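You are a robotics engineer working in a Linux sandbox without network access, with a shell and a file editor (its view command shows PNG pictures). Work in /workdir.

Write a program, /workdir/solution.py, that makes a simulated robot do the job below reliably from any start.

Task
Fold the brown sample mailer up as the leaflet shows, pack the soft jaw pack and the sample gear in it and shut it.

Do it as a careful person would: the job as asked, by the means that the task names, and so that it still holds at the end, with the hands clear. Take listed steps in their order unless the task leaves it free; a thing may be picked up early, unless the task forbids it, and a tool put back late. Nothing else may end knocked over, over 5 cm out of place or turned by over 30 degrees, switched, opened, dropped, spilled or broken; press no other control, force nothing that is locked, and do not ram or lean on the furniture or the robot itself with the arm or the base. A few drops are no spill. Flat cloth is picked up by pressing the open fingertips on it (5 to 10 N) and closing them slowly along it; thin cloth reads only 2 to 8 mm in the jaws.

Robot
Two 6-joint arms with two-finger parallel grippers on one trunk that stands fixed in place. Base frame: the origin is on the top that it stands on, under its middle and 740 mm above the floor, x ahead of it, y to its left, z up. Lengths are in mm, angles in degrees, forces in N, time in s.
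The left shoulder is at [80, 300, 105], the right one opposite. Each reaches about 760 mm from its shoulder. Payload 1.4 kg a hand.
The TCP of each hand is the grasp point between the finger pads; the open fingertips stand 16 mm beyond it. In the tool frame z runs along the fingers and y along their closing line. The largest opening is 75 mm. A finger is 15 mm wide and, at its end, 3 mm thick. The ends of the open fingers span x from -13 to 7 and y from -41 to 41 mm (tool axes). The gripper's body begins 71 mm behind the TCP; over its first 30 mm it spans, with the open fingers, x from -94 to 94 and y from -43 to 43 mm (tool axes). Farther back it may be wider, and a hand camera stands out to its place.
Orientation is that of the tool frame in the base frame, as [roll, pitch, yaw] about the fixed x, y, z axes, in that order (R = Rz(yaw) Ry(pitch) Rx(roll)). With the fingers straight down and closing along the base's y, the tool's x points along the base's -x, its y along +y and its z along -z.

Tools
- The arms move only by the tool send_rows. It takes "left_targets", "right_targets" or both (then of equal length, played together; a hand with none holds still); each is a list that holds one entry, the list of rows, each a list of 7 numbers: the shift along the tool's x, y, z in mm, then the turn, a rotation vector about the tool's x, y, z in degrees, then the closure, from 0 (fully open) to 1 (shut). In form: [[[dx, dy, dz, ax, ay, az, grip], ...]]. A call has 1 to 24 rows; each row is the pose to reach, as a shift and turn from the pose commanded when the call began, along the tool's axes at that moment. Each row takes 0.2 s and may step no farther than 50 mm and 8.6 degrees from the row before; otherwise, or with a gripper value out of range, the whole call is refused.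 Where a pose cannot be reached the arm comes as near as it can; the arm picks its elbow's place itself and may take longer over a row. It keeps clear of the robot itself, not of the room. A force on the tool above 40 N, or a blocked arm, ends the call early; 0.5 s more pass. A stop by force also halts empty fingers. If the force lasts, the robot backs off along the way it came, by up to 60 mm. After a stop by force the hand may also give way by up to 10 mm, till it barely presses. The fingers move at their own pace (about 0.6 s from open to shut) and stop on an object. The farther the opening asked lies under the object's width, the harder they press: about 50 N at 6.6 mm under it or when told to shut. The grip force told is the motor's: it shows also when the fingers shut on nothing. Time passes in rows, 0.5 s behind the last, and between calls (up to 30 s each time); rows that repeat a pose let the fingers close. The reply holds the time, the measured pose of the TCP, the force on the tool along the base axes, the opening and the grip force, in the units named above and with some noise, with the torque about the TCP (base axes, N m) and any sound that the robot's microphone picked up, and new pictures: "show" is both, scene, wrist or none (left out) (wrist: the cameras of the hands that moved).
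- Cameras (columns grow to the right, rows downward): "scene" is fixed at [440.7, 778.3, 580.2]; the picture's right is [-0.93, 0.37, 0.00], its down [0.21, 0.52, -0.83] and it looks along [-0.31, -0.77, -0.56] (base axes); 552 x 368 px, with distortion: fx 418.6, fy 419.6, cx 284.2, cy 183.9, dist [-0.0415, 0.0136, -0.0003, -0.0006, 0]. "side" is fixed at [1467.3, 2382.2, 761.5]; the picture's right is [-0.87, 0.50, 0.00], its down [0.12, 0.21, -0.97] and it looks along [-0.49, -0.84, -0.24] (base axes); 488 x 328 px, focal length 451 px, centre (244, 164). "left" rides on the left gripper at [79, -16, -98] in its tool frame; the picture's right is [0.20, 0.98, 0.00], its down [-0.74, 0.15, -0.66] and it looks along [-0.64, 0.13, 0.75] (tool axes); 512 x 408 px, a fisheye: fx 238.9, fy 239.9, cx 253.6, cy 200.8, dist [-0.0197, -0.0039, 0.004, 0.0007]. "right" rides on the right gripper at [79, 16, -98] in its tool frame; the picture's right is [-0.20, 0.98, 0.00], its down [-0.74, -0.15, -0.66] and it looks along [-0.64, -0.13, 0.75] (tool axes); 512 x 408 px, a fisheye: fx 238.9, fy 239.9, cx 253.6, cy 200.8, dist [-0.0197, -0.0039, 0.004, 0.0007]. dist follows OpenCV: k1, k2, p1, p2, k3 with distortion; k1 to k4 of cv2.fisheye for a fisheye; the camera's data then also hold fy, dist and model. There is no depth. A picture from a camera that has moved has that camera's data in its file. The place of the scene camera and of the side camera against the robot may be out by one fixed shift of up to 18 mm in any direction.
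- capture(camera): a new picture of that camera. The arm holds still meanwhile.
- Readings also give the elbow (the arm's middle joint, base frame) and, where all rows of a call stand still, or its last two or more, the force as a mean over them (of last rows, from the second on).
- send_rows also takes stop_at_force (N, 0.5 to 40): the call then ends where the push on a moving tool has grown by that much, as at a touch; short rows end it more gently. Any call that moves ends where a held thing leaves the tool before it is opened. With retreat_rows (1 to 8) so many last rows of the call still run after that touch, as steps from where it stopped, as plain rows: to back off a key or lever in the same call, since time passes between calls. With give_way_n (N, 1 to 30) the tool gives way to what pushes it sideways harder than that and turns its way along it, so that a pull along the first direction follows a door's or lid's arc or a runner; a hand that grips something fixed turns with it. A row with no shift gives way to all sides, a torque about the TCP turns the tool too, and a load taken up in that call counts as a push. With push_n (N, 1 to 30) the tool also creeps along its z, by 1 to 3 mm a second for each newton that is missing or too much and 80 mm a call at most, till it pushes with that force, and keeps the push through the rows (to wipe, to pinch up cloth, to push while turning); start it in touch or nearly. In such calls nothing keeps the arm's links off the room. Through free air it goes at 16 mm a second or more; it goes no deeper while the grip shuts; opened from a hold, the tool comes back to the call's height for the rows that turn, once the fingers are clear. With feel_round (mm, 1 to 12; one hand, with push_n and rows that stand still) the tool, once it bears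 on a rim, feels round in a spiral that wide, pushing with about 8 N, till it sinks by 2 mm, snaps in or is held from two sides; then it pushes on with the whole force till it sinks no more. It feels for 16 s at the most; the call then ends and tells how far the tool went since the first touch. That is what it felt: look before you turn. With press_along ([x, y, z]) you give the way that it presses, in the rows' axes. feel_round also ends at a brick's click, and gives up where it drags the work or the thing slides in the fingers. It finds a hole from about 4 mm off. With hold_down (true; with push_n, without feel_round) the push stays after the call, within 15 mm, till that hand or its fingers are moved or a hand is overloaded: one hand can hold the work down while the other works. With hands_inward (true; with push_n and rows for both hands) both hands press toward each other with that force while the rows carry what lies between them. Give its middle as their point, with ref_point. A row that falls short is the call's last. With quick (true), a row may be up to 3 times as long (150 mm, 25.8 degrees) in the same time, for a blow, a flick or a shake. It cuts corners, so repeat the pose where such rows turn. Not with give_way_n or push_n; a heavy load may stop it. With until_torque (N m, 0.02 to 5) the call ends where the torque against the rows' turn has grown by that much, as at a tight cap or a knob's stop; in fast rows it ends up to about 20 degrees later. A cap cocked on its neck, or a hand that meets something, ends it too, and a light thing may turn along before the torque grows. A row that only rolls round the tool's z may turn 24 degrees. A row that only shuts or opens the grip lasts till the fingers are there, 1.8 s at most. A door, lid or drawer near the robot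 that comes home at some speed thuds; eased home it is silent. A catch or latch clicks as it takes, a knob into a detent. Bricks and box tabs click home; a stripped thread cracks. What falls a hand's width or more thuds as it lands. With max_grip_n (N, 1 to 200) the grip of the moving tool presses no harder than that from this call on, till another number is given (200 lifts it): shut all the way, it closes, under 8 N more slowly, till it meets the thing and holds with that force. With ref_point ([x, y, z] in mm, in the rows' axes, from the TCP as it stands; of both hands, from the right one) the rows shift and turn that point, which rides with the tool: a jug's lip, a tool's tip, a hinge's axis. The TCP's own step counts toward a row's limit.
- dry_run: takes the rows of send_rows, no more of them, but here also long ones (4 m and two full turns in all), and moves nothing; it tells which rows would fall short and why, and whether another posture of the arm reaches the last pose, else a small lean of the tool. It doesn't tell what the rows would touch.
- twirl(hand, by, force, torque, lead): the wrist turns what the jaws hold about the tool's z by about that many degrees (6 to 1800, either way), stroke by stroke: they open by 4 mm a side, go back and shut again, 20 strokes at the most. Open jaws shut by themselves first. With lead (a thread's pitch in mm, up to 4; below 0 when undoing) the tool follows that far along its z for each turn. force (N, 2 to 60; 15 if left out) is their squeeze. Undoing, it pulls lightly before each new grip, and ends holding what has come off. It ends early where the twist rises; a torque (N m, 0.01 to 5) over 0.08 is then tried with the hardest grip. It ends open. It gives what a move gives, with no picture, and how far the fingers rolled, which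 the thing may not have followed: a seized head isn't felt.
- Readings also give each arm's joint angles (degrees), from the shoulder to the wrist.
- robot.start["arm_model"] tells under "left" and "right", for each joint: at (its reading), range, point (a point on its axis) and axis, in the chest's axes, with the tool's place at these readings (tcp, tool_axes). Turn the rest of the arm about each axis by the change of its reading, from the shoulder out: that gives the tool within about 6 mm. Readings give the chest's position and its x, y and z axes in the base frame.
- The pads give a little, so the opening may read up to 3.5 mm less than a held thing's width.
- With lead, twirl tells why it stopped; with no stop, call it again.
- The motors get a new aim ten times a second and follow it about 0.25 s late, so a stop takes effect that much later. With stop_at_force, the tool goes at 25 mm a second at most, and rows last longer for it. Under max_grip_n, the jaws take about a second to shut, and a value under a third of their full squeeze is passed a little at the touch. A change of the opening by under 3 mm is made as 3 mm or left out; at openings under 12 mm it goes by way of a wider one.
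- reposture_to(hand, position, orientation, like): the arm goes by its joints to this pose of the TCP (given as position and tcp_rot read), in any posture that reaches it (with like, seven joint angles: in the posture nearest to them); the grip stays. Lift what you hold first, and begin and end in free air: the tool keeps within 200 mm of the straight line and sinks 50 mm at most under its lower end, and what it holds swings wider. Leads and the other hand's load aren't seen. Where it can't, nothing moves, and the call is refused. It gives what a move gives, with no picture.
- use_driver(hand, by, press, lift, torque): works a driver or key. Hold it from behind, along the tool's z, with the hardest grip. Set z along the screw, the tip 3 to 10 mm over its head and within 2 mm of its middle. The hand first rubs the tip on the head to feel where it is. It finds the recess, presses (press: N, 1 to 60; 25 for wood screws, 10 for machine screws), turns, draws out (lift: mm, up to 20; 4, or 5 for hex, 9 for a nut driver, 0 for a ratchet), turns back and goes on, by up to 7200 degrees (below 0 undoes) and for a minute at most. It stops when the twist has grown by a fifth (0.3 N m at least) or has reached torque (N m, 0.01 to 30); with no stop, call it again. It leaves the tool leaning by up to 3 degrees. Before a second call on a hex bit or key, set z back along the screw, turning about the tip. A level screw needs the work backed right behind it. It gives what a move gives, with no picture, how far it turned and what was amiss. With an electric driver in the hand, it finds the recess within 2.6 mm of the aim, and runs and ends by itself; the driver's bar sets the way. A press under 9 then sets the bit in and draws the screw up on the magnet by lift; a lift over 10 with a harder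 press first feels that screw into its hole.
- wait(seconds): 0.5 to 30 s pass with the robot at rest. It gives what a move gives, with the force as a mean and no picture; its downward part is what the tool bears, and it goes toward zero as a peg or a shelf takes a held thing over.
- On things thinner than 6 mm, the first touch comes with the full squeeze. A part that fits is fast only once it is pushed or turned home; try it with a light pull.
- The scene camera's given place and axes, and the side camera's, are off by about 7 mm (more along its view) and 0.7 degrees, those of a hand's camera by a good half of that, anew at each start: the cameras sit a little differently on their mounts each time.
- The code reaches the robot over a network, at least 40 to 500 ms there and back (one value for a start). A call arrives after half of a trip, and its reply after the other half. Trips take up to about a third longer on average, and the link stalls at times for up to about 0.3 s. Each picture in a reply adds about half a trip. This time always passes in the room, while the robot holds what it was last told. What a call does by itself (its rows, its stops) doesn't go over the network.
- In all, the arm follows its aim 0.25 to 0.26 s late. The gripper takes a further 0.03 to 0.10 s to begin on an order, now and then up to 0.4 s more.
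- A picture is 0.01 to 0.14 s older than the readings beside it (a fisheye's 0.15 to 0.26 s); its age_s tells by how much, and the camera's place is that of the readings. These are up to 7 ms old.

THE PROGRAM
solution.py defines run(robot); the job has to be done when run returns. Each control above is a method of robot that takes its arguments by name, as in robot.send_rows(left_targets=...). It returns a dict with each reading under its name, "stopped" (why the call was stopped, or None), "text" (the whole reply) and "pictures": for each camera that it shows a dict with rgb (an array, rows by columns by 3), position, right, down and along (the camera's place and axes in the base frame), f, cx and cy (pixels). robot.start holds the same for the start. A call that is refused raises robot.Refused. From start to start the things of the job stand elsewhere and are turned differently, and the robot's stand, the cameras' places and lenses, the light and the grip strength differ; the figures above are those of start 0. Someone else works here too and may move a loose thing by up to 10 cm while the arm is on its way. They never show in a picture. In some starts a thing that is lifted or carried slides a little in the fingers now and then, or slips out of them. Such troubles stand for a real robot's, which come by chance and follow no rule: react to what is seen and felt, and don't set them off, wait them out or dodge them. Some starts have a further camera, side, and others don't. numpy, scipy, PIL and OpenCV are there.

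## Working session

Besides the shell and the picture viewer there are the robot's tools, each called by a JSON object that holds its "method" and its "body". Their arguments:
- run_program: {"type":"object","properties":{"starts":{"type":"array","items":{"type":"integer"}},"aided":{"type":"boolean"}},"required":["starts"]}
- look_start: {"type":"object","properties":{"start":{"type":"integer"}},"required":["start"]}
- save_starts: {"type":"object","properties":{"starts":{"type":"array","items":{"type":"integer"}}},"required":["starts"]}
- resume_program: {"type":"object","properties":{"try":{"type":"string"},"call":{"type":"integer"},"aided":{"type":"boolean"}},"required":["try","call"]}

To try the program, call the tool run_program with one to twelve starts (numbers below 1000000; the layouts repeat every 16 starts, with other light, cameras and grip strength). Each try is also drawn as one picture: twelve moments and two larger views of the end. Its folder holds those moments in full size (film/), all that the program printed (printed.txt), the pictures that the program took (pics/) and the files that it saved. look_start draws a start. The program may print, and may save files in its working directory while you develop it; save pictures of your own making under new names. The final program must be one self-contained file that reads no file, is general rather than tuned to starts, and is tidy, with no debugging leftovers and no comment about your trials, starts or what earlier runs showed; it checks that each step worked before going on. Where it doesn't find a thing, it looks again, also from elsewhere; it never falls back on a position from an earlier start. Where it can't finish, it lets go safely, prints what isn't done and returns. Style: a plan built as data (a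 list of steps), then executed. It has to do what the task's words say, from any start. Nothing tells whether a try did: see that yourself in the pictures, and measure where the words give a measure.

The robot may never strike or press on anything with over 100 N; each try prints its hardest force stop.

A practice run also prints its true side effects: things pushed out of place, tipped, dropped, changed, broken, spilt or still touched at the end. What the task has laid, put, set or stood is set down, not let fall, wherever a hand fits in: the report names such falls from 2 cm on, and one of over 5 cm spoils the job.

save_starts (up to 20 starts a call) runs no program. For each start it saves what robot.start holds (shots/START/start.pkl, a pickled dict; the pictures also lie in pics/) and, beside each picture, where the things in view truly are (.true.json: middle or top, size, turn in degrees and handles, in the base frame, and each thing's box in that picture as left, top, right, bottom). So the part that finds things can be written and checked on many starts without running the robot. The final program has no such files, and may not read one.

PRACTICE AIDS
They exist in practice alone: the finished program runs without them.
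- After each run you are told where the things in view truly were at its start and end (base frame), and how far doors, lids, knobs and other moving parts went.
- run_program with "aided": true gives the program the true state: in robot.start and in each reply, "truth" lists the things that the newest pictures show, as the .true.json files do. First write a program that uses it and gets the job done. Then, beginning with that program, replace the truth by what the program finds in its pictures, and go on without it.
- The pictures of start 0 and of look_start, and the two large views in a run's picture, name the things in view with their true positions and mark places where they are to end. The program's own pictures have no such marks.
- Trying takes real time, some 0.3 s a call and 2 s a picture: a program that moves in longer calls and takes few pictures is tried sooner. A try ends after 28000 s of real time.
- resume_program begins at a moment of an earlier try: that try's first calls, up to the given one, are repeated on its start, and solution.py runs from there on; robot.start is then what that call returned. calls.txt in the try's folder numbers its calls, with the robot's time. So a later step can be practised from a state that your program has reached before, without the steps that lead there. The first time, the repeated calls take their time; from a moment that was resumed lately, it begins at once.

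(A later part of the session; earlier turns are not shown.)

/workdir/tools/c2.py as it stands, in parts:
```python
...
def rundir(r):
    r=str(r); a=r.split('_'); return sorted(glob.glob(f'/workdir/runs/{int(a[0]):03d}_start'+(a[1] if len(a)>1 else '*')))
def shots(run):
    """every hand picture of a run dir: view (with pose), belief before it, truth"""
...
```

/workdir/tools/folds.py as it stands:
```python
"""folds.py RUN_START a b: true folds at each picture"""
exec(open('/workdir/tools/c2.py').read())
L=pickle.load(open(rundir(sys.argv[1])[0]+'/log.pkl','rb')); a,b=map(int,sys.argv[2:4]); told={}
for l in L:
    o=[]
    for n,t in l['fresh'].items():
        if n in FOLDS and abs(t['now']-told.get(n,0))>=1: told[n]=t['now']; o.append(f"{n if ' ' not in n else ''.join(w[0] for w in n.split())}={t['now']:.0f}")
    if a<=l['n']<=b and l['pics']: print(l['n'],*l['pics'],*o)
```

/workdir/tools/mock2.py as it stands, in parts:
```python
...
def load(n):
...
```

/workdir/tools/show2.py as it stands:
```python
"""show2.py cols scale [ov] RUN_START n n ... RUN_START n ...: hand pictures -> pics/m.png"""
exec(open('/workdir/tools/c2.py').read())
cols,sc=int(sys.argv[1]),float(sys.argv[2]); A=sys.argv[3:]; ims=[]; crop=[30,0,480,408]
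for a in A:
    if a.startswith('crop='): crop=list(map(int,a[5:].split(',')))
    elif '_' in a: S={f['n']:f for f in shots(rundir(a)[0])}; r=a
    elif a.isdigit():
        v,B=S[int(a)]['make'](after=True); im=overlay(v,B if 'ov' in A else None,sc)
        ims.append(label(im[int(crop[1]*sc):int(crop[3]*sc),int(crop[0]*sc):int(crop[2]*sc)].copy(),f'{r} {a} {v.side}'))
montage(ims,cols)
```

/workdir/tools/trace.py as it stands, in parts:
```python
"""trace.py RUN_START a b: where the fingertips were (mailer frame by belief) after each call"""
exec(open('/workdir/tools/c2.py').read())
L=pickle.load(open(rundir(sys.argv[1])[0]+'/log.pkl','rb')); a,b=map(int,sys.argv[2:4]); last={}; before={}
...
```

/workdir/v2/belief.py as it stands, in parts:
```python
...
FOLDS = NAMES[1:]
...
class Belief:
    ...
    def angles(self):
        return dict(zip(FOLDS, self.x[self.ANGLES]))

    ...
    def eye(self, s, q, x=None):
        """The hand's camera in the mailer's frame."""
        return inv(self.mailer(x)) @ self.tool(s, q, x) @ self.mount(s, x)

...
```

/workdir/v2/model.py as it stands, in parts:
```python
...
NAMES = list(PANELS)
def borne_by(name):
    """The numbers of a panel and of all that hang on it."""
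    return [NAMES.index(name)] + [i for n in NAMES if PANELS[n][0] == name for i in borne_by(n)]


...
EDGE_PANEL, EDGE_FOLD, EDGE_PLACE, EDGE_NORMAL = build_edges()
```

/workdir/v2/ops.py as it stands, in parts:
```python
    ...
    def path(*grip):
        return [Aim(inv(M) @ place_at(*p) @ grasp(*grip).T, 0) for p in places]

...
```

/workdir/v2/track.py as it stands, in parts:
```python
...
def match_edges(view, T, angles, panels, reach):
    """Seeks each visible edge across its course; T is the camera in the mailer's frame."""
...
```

View /workdir/runs/066_start1/film.png

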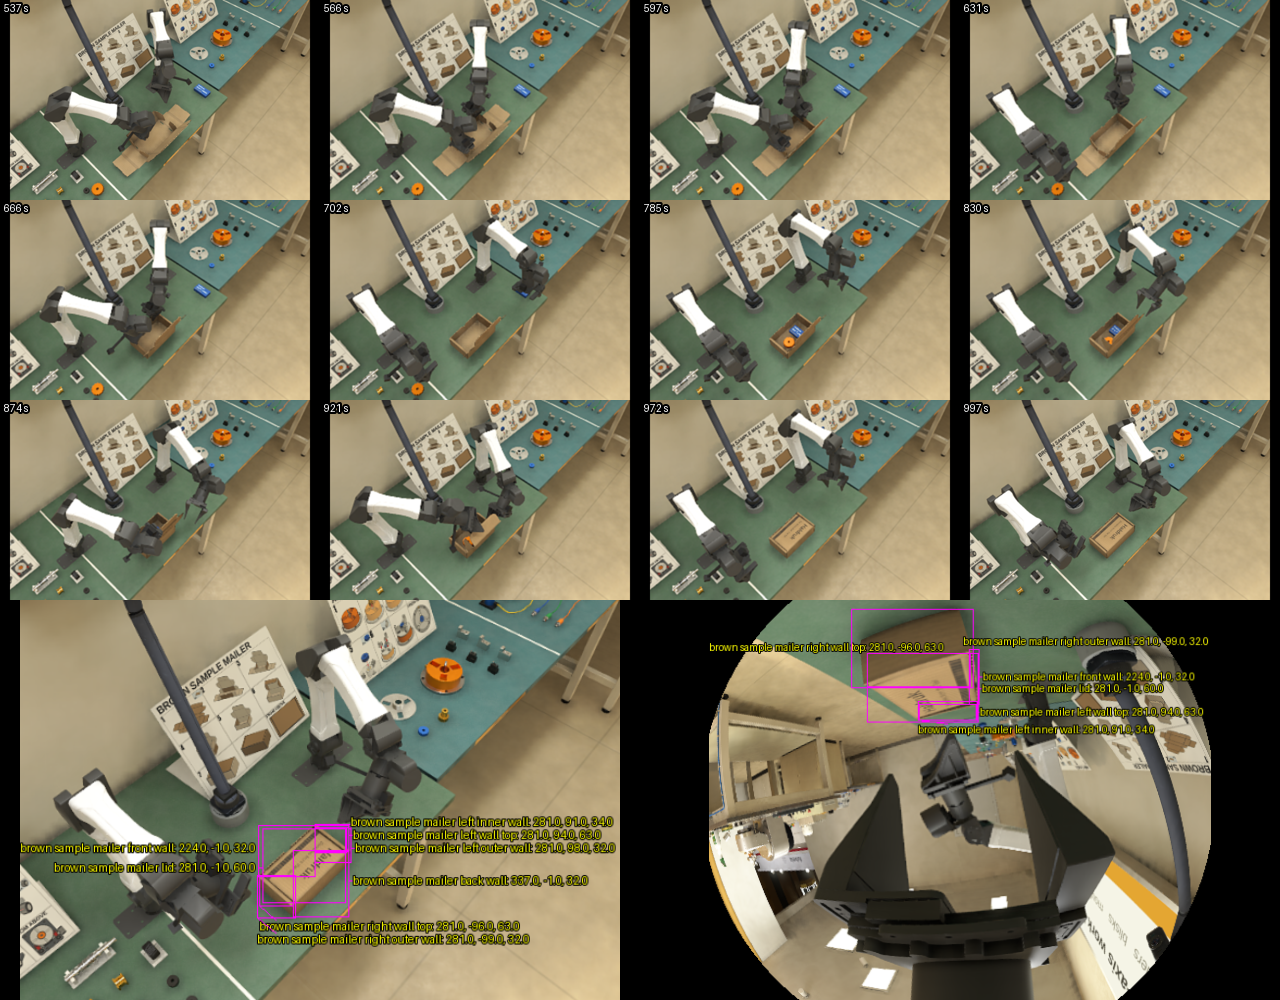

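```bash
cd /workdir; python3 tools/folds.py 66_1 343 440; cat v2/track.py; python3 tools/show2.py 3 1.1 ov 66_1 361 362 363 427 428 429
```

```text
343 right
346 left
351 right tuck=3 lid=-11 back=90
355 right lw=159
358 right lw=93 tuck=9 lid=-16
359 left
362 right
363 left
365 left
370 right tuck=3 lid=-12
374 right lw=162
377 right lw=97 tuck=9 lid=-16
380 right
385 left tuck=2 lid=-11
389 left rw=160
392 left rw=93 tuck=9 lid=-16
395 left
399 right
404 right tuck=105 lid=-27 back=88
408 right tuck=60 lid=-21 back=89
411 left
415 right front=90
419 right tuck=107 lid=53
421 right tuck=112 ri=98 lid=66
429 left
431 left lid=91 back=91 tuck=88
432 right
436 right
437 left
# ---------------------------------------------------------------- Finding the card in pictures


class View(Cam):
    """A picture made ready for finding the card's edges in it."""

    def __init__(self, pic):
        super().__init__(pic)
        rgb = cv2.GaussianBlur(self.rgb.astype(np.float32), (0, 0), 0.7)
        rgb *= 210 / np.percentile(rgb.max(2), 90)
        r, g, b = self.logs = np.log(rgb + 15).transpose(2, 0, 1)
        self.tones = np.dstack([(r + g + b) / 3, 2.5 * (r - g), 1.5 * (g - b)])
        self.brown = np.clip((cv2.GaussianBlur(r - g, (0, 0), 1) - 0.02) / 0.1, 0, 1)
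        dark = cv2.morphologyEx(((rgb.max(2) < 88) & (self.brown < 0.7)).astype(np.uint8), cv2.MORPH_OPEN, np.ones((5, 5), np.uint8))
        self.blind = cv2.dilate(dark, np.ones((7, 7), np.uint8)).astype(np.float32)

    def hide(self, points, T):
        """Marks what lies behind a convex body as not to be seen."""
        hull = cv2.convexHull(self.project(points, T).round().astype(np.int32))
        cv2.fillConvexPoly(self.blind, hull, 1)
        cv2.polylines(self.blind, [hull], True, 1, 5)


def placed(frames, panel, P):
    F = np.array([frames[n] for n in NAMES])[panel]
    return np.einsum("nij,nj->ni", F[:, :3, :3], P) + F[:, :3, 3]


def visible_edges(angles, eye, panels):
    """The edges of these panels that the eye sees: their numbers, their places on the flat blank, and whether other card lies behind them."""
    frames = folded(angles)
    eyes = np.array([moved(inv(frames[n]), eye) for n in NAMES])
    to_eye = eyes[EDGE_PANEL] - EDGE_PLACE
    bend = np.array([angles.get(n, 0) for n in NAMES])[EDGE_FOLD]
    face = np.where(to_eye[:, 2] > CARD / 2, 1, -1)
    face = np.where((EDGE_FOLD == 0) & ((to_eye * EDGE_NORMAL).sum(1) > 0), -face, face)
    flat = EDGE_PLACE + CARD / 2 * ((1 + face)[:, None] * Z - (face * np.tan(np.radians(np.clip(bend, -120, 120)) / 2))[:, None] * EDGE_NORMAL)
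    P, hidden, backed = placed(frames, EDGE_PANEL, flat), False, False
    for i, (name, e) in enumerate(zip(NAMES, eyes)):
        p = moved(inv(frames[name]), P)
        share = (e[2] - CARD / 2) / np.where(abs(e[2] - p[:, 2]) < 1e-6, 1e-6, e[2] - p[:, 2])
        depth = np.where((share > 0) & (EDGE_PANEL != i), depth_inside(PANELS[name][3], e[:2] + share[:, None] * (p[:, :2] - e[:2])), -99)
        hidden |= (depth > np.where(abs(p[:, 2] - CARD / 2) < 2, 1, -1.5)) & (share < 1)
        backed |= (depth > 1) & (share > 1)
    seen = np.nonzero(~hidden & np.isin(EDGE_PANEL, panels) & ((EDGE_FOLD == 0) | (abs(bend) > 30) & (abs(bend) < 120)))[0]
    return seen, flat[seen], backed[seen]


def match_edges(view, T, angles, panels, reach):
    """Seeks each visible edge across its course; T is the camera in the mailer's frame."""
    frames = folded(angles)
    edge, flat, backed = visible_edges(angles, T[:3, 3], panels)
    panel, N = EDGE_PANEL[edge], EDGE_NORMAL[edge]
    uv, along, out = (view.project(placed(frames, panel, flat + d), T) for d in (0, np.cross(N, Z), N))
    along = (along - uv) / np.maximum(norm(along - uv, axis=1, keepdims=True), 1e-6)
    n = along[:, ::-1] * (1, -1)
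    out = ((out - uv) * n).sum(1)
    n *= np.where(out < 0, -1, 1)[:, None]
    steps = np.arange(-reach - 2, reach + 2.01, 0.5)
    line = uv[:, None] + n[:, None] * steps[:, None]
    tones = sum(remapped(view.tones, line + k * along[:, None]) for k in (-1.5, 0, 1.5)) / 3
    slope = norm(tones[:, :-4] - tones[:, 4:], axis=2)
    brown = remapped(view.brown, line)
    brown = np.pad(brown, ((0, 0), (2, 2)), "edge")
    either = (EDGE_FOLD[edge] > 0) | (abs(out) < 0.15)
    slope *= np.where(either[:, None], np.maximum(brown[:, :-8], brown[:, 8:]), brown[:, :-8]) > 0.5
    slope[remapped(view.blind, line, 1)[:, 2:-2] > 0.01] = 0
    peak = np.where((slope[:, 1:-1] >= slope[:, :-2]) & (slope[:, 1:-1] >= slope[:, 2:]) & (slope[:, :-2] * slope[:, 2:] > 0), slope[:, 1:-1], 0)
    j = (np.minimum(peak, 0.2 + 0.2 * peak) * (1 - 0.4 * (steps[3:-3] / reach) ** 2)).argmax(1)
    a, b, c = (slope[np.arange(len(j)), j + k] for k in range(3))
    offset = steps[3:-3][j] + 0.25 * np.clip((a - c) / np.minimum(a - 2 * b + c, -1e-6), -2, 2)
    seen = remapped(view.blind, uv[:, None], 1)[:, 0] < 0.01
    found = seen & (peak.max(1) > 0.07)
    return dict(edge=edge, panel=panel, flat=flat, backed=backed, seen=seen, found=found, at=uv + n * offset[:, None], normal=n, offset=offset, uv=uv, strength=b)


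def remapped(image, uv, outside=0.0):
    if not len(uv):
        return np.zeros(uv.shape[:2] + image.shape[2:])
    return cv2.remap(image, uv.astype(np.float32), None, cv2.INTER_LINEAR, borderValue=outside)


def scan_fold(view, T, angles, name, doubt):
    """The angle of a fold that the picture bears out best, or None if it bears out none."""
    tries, merits = np.arange(-56, 124, 2.0), []
    for angle in tries:
        m = match_edges(view, T, {**angles, name: angle}, borne_by(name), 2.5)
        support = m["found"] * np.minimum(m["strength"] / 0.2, 1) * np.exp(-(m["offset"] / 1.8) ** 2)
        merits.append((support - 0.25)[m["seen"] & (EDGE_FOLD[m["edge"]] != NAMES.index(name))].sum())
    merits = np.array(merits) - np.minimum(0.4 * ((tries - angles[name]) / doubt) ** 2, 7)
    best = merits.argmax()
    rival = merits[abs(tries - tries[best]) > 9].max()
    return tries[best] if merits[best] > max(7, 1.25 * rival) else None


def seek_card(views, angles, about, mm, deg):
    """The place of the mailer, within so many mm and degrees, where its outline parts brown from other colours best."""
    frames = folded(angles)
    for step in (18, 6):
        grid = np.stack(np.meshgrid(*[np.arange(-r, r + 1, d) for r, d in ((mm, step), (mm, step), (deg, step / 3))]), -1).reshape(-1, 3) + about
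        turn, merit = np.exp(1j * np.radians(grid[:, 2:])), 0
        for view in views:
            edge, flat, backed = visible_edges(angles, moved(inv(place_at(*about)), view.T[:3, 3]), range(1, len(NAMES)))
            pick = np.nonzero(~backed)[0][::4]
            brown = view.brown - 0.5
            brown[view.blind > 0] = 0
            for side in (1, -1):
                P = placed(frames, EDGE_PANEL[edge[pick]], flat[pick] - side * 0.7 * step * EDGE_NORMAL[edge[pick]])
                xy = (P[:, 0] + 1j * P[:, 1]) * turn + grid[:, :1] + 1j * grid[:, 1:2]
                uv = view.project(np.dstack([xy.real, xy.imag, 0 * xy.real + P[:, 2]]))
                merit = merit + side * remapped(brown, uv).sum(1)
        about, mm, deg = grid[merit.argmax()], step, step / 2
    return about


def fit_card(view, state, panels, cov, reaches):
    """Fits what state(x) gives, the camera in the mailer's frame and the folds, to the picture's edges."""
    x, prior = np.zeros(len(cov)), inv(cov)
    for reach in reaches:
        m = match_edges(view, *state(x), panels, reach)
        ok = m["found"]

        def miss(x):
            T, angles = state(x)
            return ((view.project(placed(folded(angles), m["panel"][ok], m["flat"][ok]), T) - m["at"][ok]) * m["normal"][ok]).sum(1)

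        soft, r = reach / 5, miss(x)
        J = np.array([(miss(x + 0.01 * e) - r) / 0.01 for e in np.eye(len(x))]).T
        for _ in range(5):
            w = np.minimum(m["strength"][ok] / 0.25, 1) / (1 + (r / soft) ** 2) / (3 * soft) ** 2
            H = J.T @ (J * w[:, None]) + prior
            x = x - np.linalg.solve(H, J.T @ (w * r) + prior @ x)
            r = miss(x)
    m = match_edges(view, *state(x), panels, 3)
    good = m["found"] & (abs(m["offset"]) < 1.3)
    return dict(x=x, cov=inv(H), good=good, seen=m["seen"], score=good.sum() / max(m["seen"].sum(), 1), match=m)


def find_fingertips(view, mount, width):
    """Pixels of the two open fingertips; mount is the camera in the tool's frame."""
    grey = view.rgb.astype(np.float32).max(2)
    found = []
    for s in (1, -1):
        tip, root = view.project([(6, s * (width / 2 + 1.2), 15.5), (6, s * (width / 2 + 3), 0)], mount)
        way = (tip - root) / norm(tip - root)
        grid = np.stack(np.meshgrid(np.arange(-32, 32, 0.25), np.arange(-45, 28, 0.25)), -1)
        uv = tip + grid[..., :1] * (way[1], -way[0]) + grid[..., 1:] * way
        patch = remapped(grey, uv)
        level = (np.percentile(patch[:40], 12) + np.median(patch[-120:])) / 2
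        count, labels, stats, _ = cv2.connectedComponentsWithStats((patch < level).astype(np.uint8))
        if count < 2:
            return None
        finger = labels == 1 + stats[1:, cv2.CC_STAT_AREA].argmax()
        last = np.nonzero(finger.any(1))[0].max()
        if not finger[0].any() or not 40 < last < len(patch) - 8:
            return None
        middle = int(round(np.nonzero(finger[last - 10:last + 1])[1].mean()))
        found.append(uv[last, middle])
    return np.array(found)Traceback (most recent call last):
  File "/workdir/tools/show2.py", line 8, in <module>
    v,B=S[int(a)]['make'](after=True); im=overlay(v,B if 'ov' in A else None,sc)
        ~^^^^^^^^
KeyError: 361
```

```bash
cd /workdir && python3 tools/show2.py 3 1.1 ov 66_1 358 359 362 363 429 432; cat tools/c2.py
```

```text
import sys, pickle, json, glob, os, time
for f in ('kin','cam','model','track','belief','room','rig','touch','things'):
    if os.path.exists(f'/workdir/v2/{f}.py'): exec(open(f'/workdir/v2/{f}.py').read())
np.set_printoptions(precision=1,suppress=True,linewidth=200)
def reading(d,s): return pose(Rotation.from_euler('xyz',d[s+'_tcp_rot'],degrees=True).as_matrix(),d[s+'_position'])
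def rundir(r):
    r=str(r); a=r.split('_'); return sorted(glob.glob(f'/workdir/runs/{int(a[0]):03d}_start'+(a[1] if len(a)>1 else '*')))
def shots(run):
    """every hand picture of a run dir: view (with pose), belief before it, truth"""
    L=pickle.load(open(run+'/log.pkl','rb')); T={}; last={}
    files=iter(sorted(f for f in glob.glob(run+'/pics/*.png') if '/000_' not in f)[-sum(len(l['pics']) for l in L):])
    for l in L:
        T.update(l['fresh']); last.update(l['d']); l['d']=dict(last)
        for s,p in l['pics'].items():
            def make(l=l,s=s,p=p,after=False,file=next(files)):
                B=Belief(l['mounts']); B.x=l['x'].copy(); B.P=l['P'].copy()
                if after and l.get('fits'): B.x=l['fits'][-1][3].copy()
                v=View(dict(p,rgb=cv2.imread(file)[...,::-1])); v.side=s; v.joints=ik(s,reading(l['d'],s)); v.T=B.mailer()@B.eye(s,v.joints)
                for g in (1,-1): v.hide((FINGER_CORNERS+(0,l['d'][s+'_gripper_width']/2,0))*(1,g,1),B.mount(s))
                return v,B
            yield dict(run=run[14:],n=l['n'],s=s,make=make,true=dict(T),fresh=l['fresh'],l=l)
def overlay(view,B,sc=1):
    im=cv2.resize(view.rgb[...,::-1],None,fx=sc,fy=sc,interpolation=cv2.INTER_CUBIC if sc>1 else cv2.INTER_AREA)
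    if B is not None:
        m=match_edges(view,B.eye(view.side,view.joints),B.angles(),range(len(NAMES)),3)
        for p,g,s in zip(m['uv'],m['found']&(abs(m['offset'])<1.3),m['seen']):
            if s: cv2.circle(im,tuple(int(round((v+.5)*sc-.5)) for v in p),1 if sc>1 else 0,(0,255,0) if g else (0,0,255),-1)
    return im
def label(im,t): cv2.putText(im,t,(3,14),0,.5,(0,255,255),1); return im
def montage(ims,cols,out='/workdir/pics/m.png'):
    h=max(i.shape[0] for i in ims);w=max(i.shape[1] for i in ims); W=np.zeros((h*((len(ims)+cols-1)//cols),w*cols,3),np.uint8)
    for k,i in enumerate(ims): W[h*(k//cols):h*(k//cols)+i.shape[0],w*(k%cols):w*(k%cols)+i.shape[1]]=i
    cv2.imwrite(out,W)
```

View /workdir/pics/m.png

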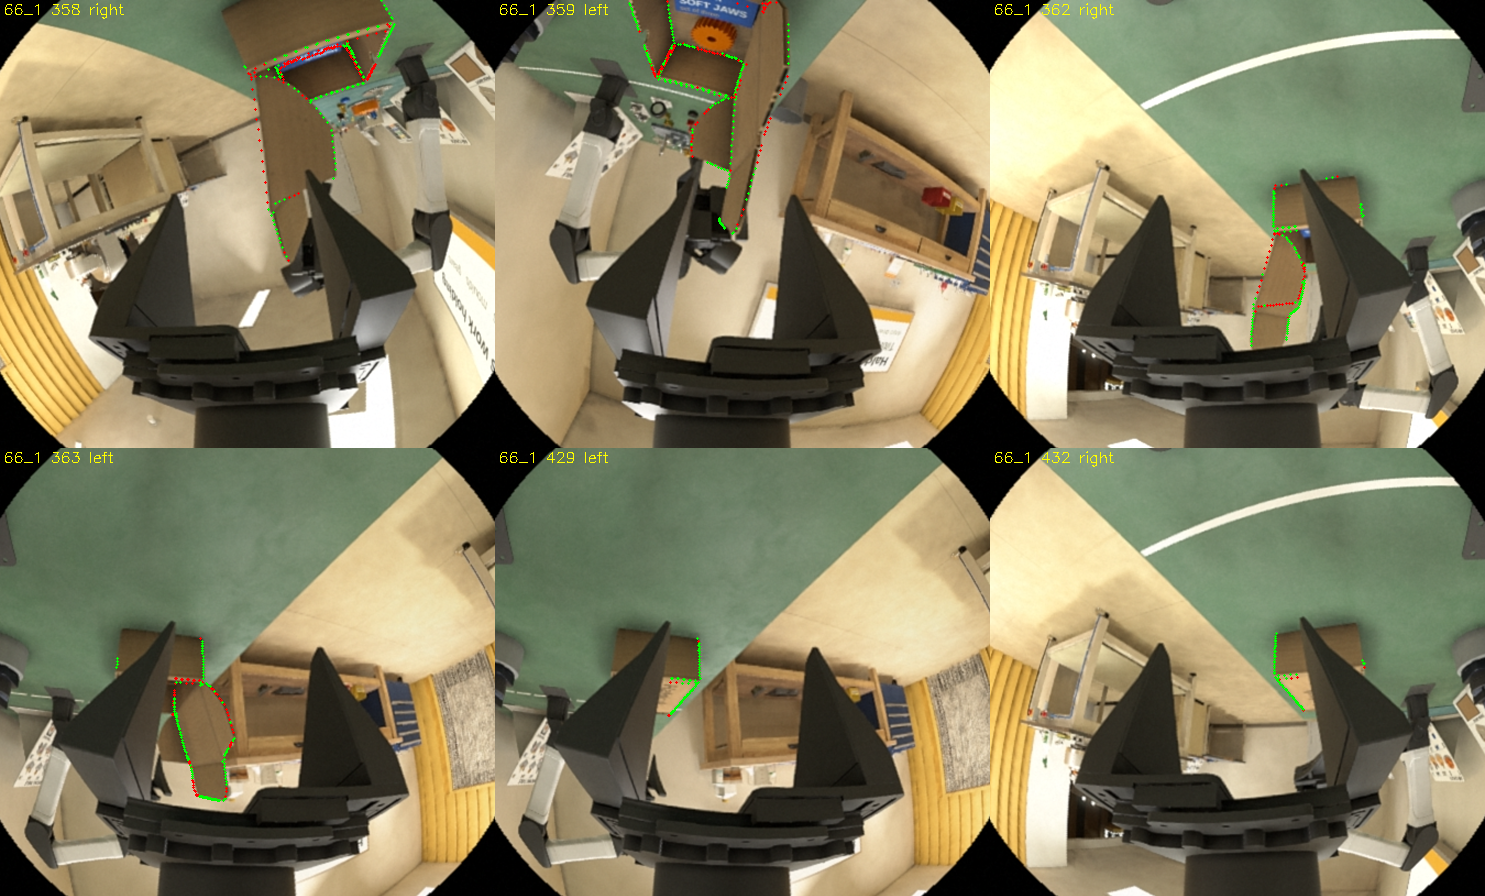

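```bash
cd /workdir && ls -d runs/05[6-9]* runs/06*; cat > tools/scanbench.py <<'E'
"""collect support curves of fold scans for logged pictures -> /tmp/scan_RUN.pkl"""
exec(open('/workdir/tools/c2.py').read())
TR=np.arange(-56,124,2.0)
def curves(view,T,angles,name):
    A,Bv=[],[]
    for a in TR:
        m=match_edges(view,T,{**angles,name:a},range(len(NAMES)),2.5)
        sup=m["found"]*np.minimum(m["strength"]/0.2,1)*np.exp(-(m["offset"]/1.8)**2)
        own=m["seen"]&np.isin(m["panel"],borne_by(name))&(EDGE_FOLD[m["edge"]]!=NAMES.index(name))
        A.append((sup[own].sum(),own.sum()))
        ok=m["seen"]; cell=(m["uv"][ok]//5)@(1,1000); u,i=np.unique(cell,return_inverse=True)
        mean=np.bincount(i,sup[ok])/np.bincount(i)
        Bv.append((mean.sum(),len(u)))
    return np.array(A),np.array(Bv)
for r in sys.argv[1:]:
    out=[]; S=list(shots(rundir(r)[0])); prev={}
    for k,f in enumerate(S):
        if not f['l'].get('fits'): continue
        v,B=f['make'](after=True); ang=B.angles()
        true={n:f['true'][n]['now'] for n in FOLDS if n in f['true']}
        for n in FOLDS:
            if n in f['fresh']: ang[n]=f['fresh'][n]['now']
        for n in FOLDS:
            if n not in f['fresh'] or 'outer' in n or 'top' in n: continue
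            if abs(true[n]-prev.get(n,(0,0))[0])>8: prev[n]=(true[n],k)
            if n not in prev or k-prev[n][1]>7: continue
            out.append(dict(run=r,n=f['n'],s=f['s'],name=n,true=true[n],c=curves(v,B.eye(v.side,v.joints),ang,n)))
    pickle.dump(out,open(f'/tmp/scan_{r}.pkl','wb')); print(r,len(out))
E
export OMP_NUM_THREADS=1; time (python3 tools/scanbench.py 66_1 61_4 & python3 tools/scanbench.py 62_1 62_4 61_1; wait)
```

```text
runs/056_start4
runs/057_start4
runs/058_start0
runs/058_start1
runs/058_start10
runs/058_start12
runs/058_start5
runs/058_start7
runs/059_start1
runs/059_start4
runs/060_start4
runs/061_start4
runs/062_start1
runs/062_start4
runs/063_start1
runs/064_start1
runs/065_start1
runs/066_start1
66_1 78
61_4 7
62_1 74
62_4 35Traceback (most recent call last):
  File "/workdir/tools/scanbench.py", line 16, in <module>
    out=[]; S=list(shots(rundir(r)[0])); prev={}
                         ~~~~~~~~~^^^
IndexError: list index out of range

real	1m9.322s
user	2m2.049s
sys	0m0.416s
```

```bash
cd /workdir && export OMP_NUM_THREADS=1; (python3 tools/scanbench.py 59_1 65_1 & python3 tools/scanbench.py 59_4 60_4 64_1; wait); cat > tools/scaneval.py <<'E'
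import pickle,glob,numpy as np
D=[d for f in sorted(glob.glob('/tmp/scan_*.pkl')) for d in pickle.load(open(f,'rb'))]
TR=np.arange(-56,124,2.0)
def decide(d,variant,c,prior,doubt,cap,margin,least=0):
    S=d['c'][variant]; m=S[:,0]-c*S[:,1]-np.minimum(0.4*((TR-prior)/doubt)**2,cap)
    if d['name']=='lid': m[TR>92]=-99
    b=m.argmax(); r=m[abs(TR-TR[b])>9].max()
    if variant==0: return TR[b] if m[b]>max(7,1.25*r) else None
    return TR[b] if m[b]-r>margin and d['c'][0][b,0]>=least else None
def rate(*a,show=False,**k):
    o=[]
    for off in (0,7,-7,45,-45):
        n=[0,0,0]
        for d in D:
            p=np.clip(d['true']+off,-40,100); x=decide(d,a[0],a[1],p,7,*a[2:]); i=1 if x is None else 0 if abs(x-d['true'])<6 else 2; n[i]+=1
            if show and i==2 and off in show: print('   ',off,d['run'],d['n'],d['s'],d['name'],d['true'],x)
        o.append(n)
    return o
if __name__=='__main__':
    print(len(D)); print('A',rate(0,.25,7,0))
    for c in (.3,.4,.5):
        for cap in (4,7):
            for margin in (2,3,4): print('B',c,cap,margin,rate(1,c,cap,margin))
E
python3 tools/scaneval.py
```

```text
59_1 5
65_1 23
59_4 8
60_4 4
64_1 23
257
A [[154, 85, 18], [153, 85, 19], [151, 88, 18], [139, 101, 17], [136, 99, 22]]
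B 0.3 4 2 [[172, 71, 14], [168, 70, 19], [168, 75, 14], [160, 84, 13], [151, 89, 17]]
B 0.3 4 3 [[162, 81, 14], [158, 85, 14], [156, 89, 12], [145, 102, 10], [145, 98, 14]]
B 0.3 4 4 [[153, 92, 12], [152, 94, 11], [152, 94, 11], [141, 107, 9], [135, 110, 12]]
B 0.3 7 2 [[172, 71, 14], [168, 70, 19], [169, 73, 15], [156, 83, 18], [140, 100, 17]]
B 0.3 7 3 [[163, 80, 14], [159, 84, 14], [156, 91, 10], [143, 104, 10], [133, 113, 11]]
B 0.3 7 4 [[153, 95, 9], [152, 96, 9], [152, 95, 10], [138, 112, 7], [131, 119, 7]]
B 0.4 4 2 [[169, 70, 18], [171, 69, 17], [165, 77, 15], [160, 83, 14], [147, 92, 18]]
B 0.4 4 3 [[161, 83, 13], [158, 84, 15], [155, 90, 12], [144, 103, 10], [139, 106, 12]]
B 0.4 4 4 [[151, 94, 12], [150, 96, 11], [149, 98, 10], [138, 111, 8], [135, 113, 9]]
B 0.4 7 2 [[169, 71, 17], [171, 70, 16], [165, 78, 14], [156, 85, 16], [140, 95, 22]]
B 0.4 7 3 [[162, 85, 10], [159, 85, 13], [155, 92, 10], [144, 105, 8], [133, 112, 12]]
B 0.4 7 4 [[152, 96, 9], [152, 97, 8], [153, 95, 9], [138, 114, 5], [129, 123, 5]]
B 0.5 4 2 [[163, 77, 17], [169, 72, 16], [158, 83, 16], [153, 91, 13], [143, 97, 17]]
B 0.5 4 3 [[153, 90, 14], [153, 91, 13], [147, 99, 11], [139, 107, 11], [137, 109, 11]]
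B 0.5 4 4 [[142, 105, 10], [142, 106, 9], [144, 103, 10], [137, 113, 7], [135, 113, 9]]
B 0.5 7 2 [[166, 76, 15], [173, 71, 13], [162, 79, 16], [156, 88, 13], [137, 101, 19]]
B 0.5 7 3 [[158, 87, 12], [159, 88, 10], [152, 94, 11], [140, 110, 7], [131, 115, 11]]
B 0.5 7 4 [[148, 101, 8], [144, 106, 7], [151, 97, 9], [136, 117, 4], [130, 120, 7]]
```

```bash
cd /workdir && python3 - <<'E'
import sys; sys.path.insert(0,'tools')
from scaneval import *
print('A'); rate(0,.25,7,0,show=(0,))
print('B'); rate(1,.4,7,3,show=(0,))
print()
for d in D:
    if d['run']=='66_1' and d['name'] in ('lid','left wing','right wing') and d['true']>80:
        S=d['c'][1]; m=S[:,0]-.4*S[:,1]; m-=m.max()
        print(d['n'],d['s'],d['name'],d['true'],decide(d,0,.25,90,7,7,0),decide(d,1,.4,90,7,7,3),' '.join(f'{m[i:i+3].max():.0f}' for i in range(54,84,3)), '| far',f'{m[:54].max():.0f}')
E
```

```text
A
    0 62_1 224 left left front ear 81.2 88.0
    0 62_1 270 left front 69.9 62.0
    0 62_4 99 left tuck 13.6 20.0
    0 62_4 116 left front 72.1 66.0
    0 64_1 276 left front 69.9 62.0
    0 65_1 247 left left front ear 87.8 2.0
    0 65_1 275 left front 69.9 60.0
    0 66_1 247 left left front ear 89.5 80.0
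    0 66_1 359 left tuck 9.2 20.0
    0 66_1 359 left left wing 93.1 0.0
    0 66_1 363 left left wing 93.1 -14.0
    0 66_1 365 left tuck 9.2 18.0
    0 66_1 370 right left wing 93.0 102.0
    0 66_1 399 right right wing 93.0 -4.0
    0 66_1 431 left tuck 88.3 96.0
    0 66_1 436 right tuck 88.3 76.0
    0 66_1 437 left lid 91.2 82.0
    0 66_1 437 left tuck 88.3 100.0
B
    0 62_1 270 left front 69.9 62.0
    0 62_4 99 left tuck 13.6 20.0
    0 62_4 116 left front 72.1 66.0
    0 62_4 155 left right inner 10.8 18.0
    0 64_1 276 left front 69.9 62.0
    0 65_1 275 left front 69.9 60.0
    0 66_1 359 left tuck 9.2 18.0
    0 66_1 365 left tuck 9.2 18.0
    0 66_1 370 right left wing 93.0 102.0
    0 66_1 437 left tuck 88.3 100.0

358 right left wing 93.1 None None -10 -10 -10 -10 -9 -9 -10 -11 -11 -11 | far 0
359 left left wing 93.1 0.0 None -11 -11 -11 -11 -10 -9 -7 -6 -7 -8 | far 0
362 right left wing 93.1 96.0 None -6 -6 -6 -4 -4 -2 0 -0 -1 -2 | far -1
363 left left wing 93.1 -14.0 None 0 -0 -1 -0 -0 -1 -1 -0 -0 -1 | far -0
370 right left wing 93.0 102.0 102.0 -11 -12 -15 -17 -18 -15 -11 -3 0 -2 | far -9
377 right left wing 96.7 None None -11 -10 -9 -10 -9 -10 -10 -10 -12 -11 | far 0
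392 left right wing 93.0 None None -8 -6 -4 -1 -1 -0 0 -1 -2 -4 | far -1
395 left right wing 93.0 96.0 96.0 -9 -15 -16 -16 -15 -13 -6 0 -11 -13 | far -1
399 right right wing 93.0 -4.0 None -3 -3 -3 -3 -3 -1 -1 -1 -2 -3 | far 0
408 right right wing 93.0 None None -9 -6 -1 -0 0 -1 -1 -1 -2 -4 | far -8
411 left right wing 93.0 92.0 92.0 -9 -9 -14 -14 -14 -12 -0 -1 -7 -12 | far 0
415 right right wing 93.0 None None -0 -0 -0 -0 -0 -0 -0 -0 -0 -0 | far 0
431 left lid 91.2 None 90.0 -34 -36 -32 -28 -9 -8 0 -6 -10 -12 | far -20
432 right lid 91.2 None None -1 -2 -1 -2 -1 -1 -0 -0 -0 -0 | far 0
436 right lid 91.2 None 92.0 -29 -35 -36 -28 -15 -9 0 -5 -13 -12 | far -26
437 left lid 91.2 82.0 None -19 -30 -24 -12 -17 -2 -5 0 -7 -7 | far -23
```

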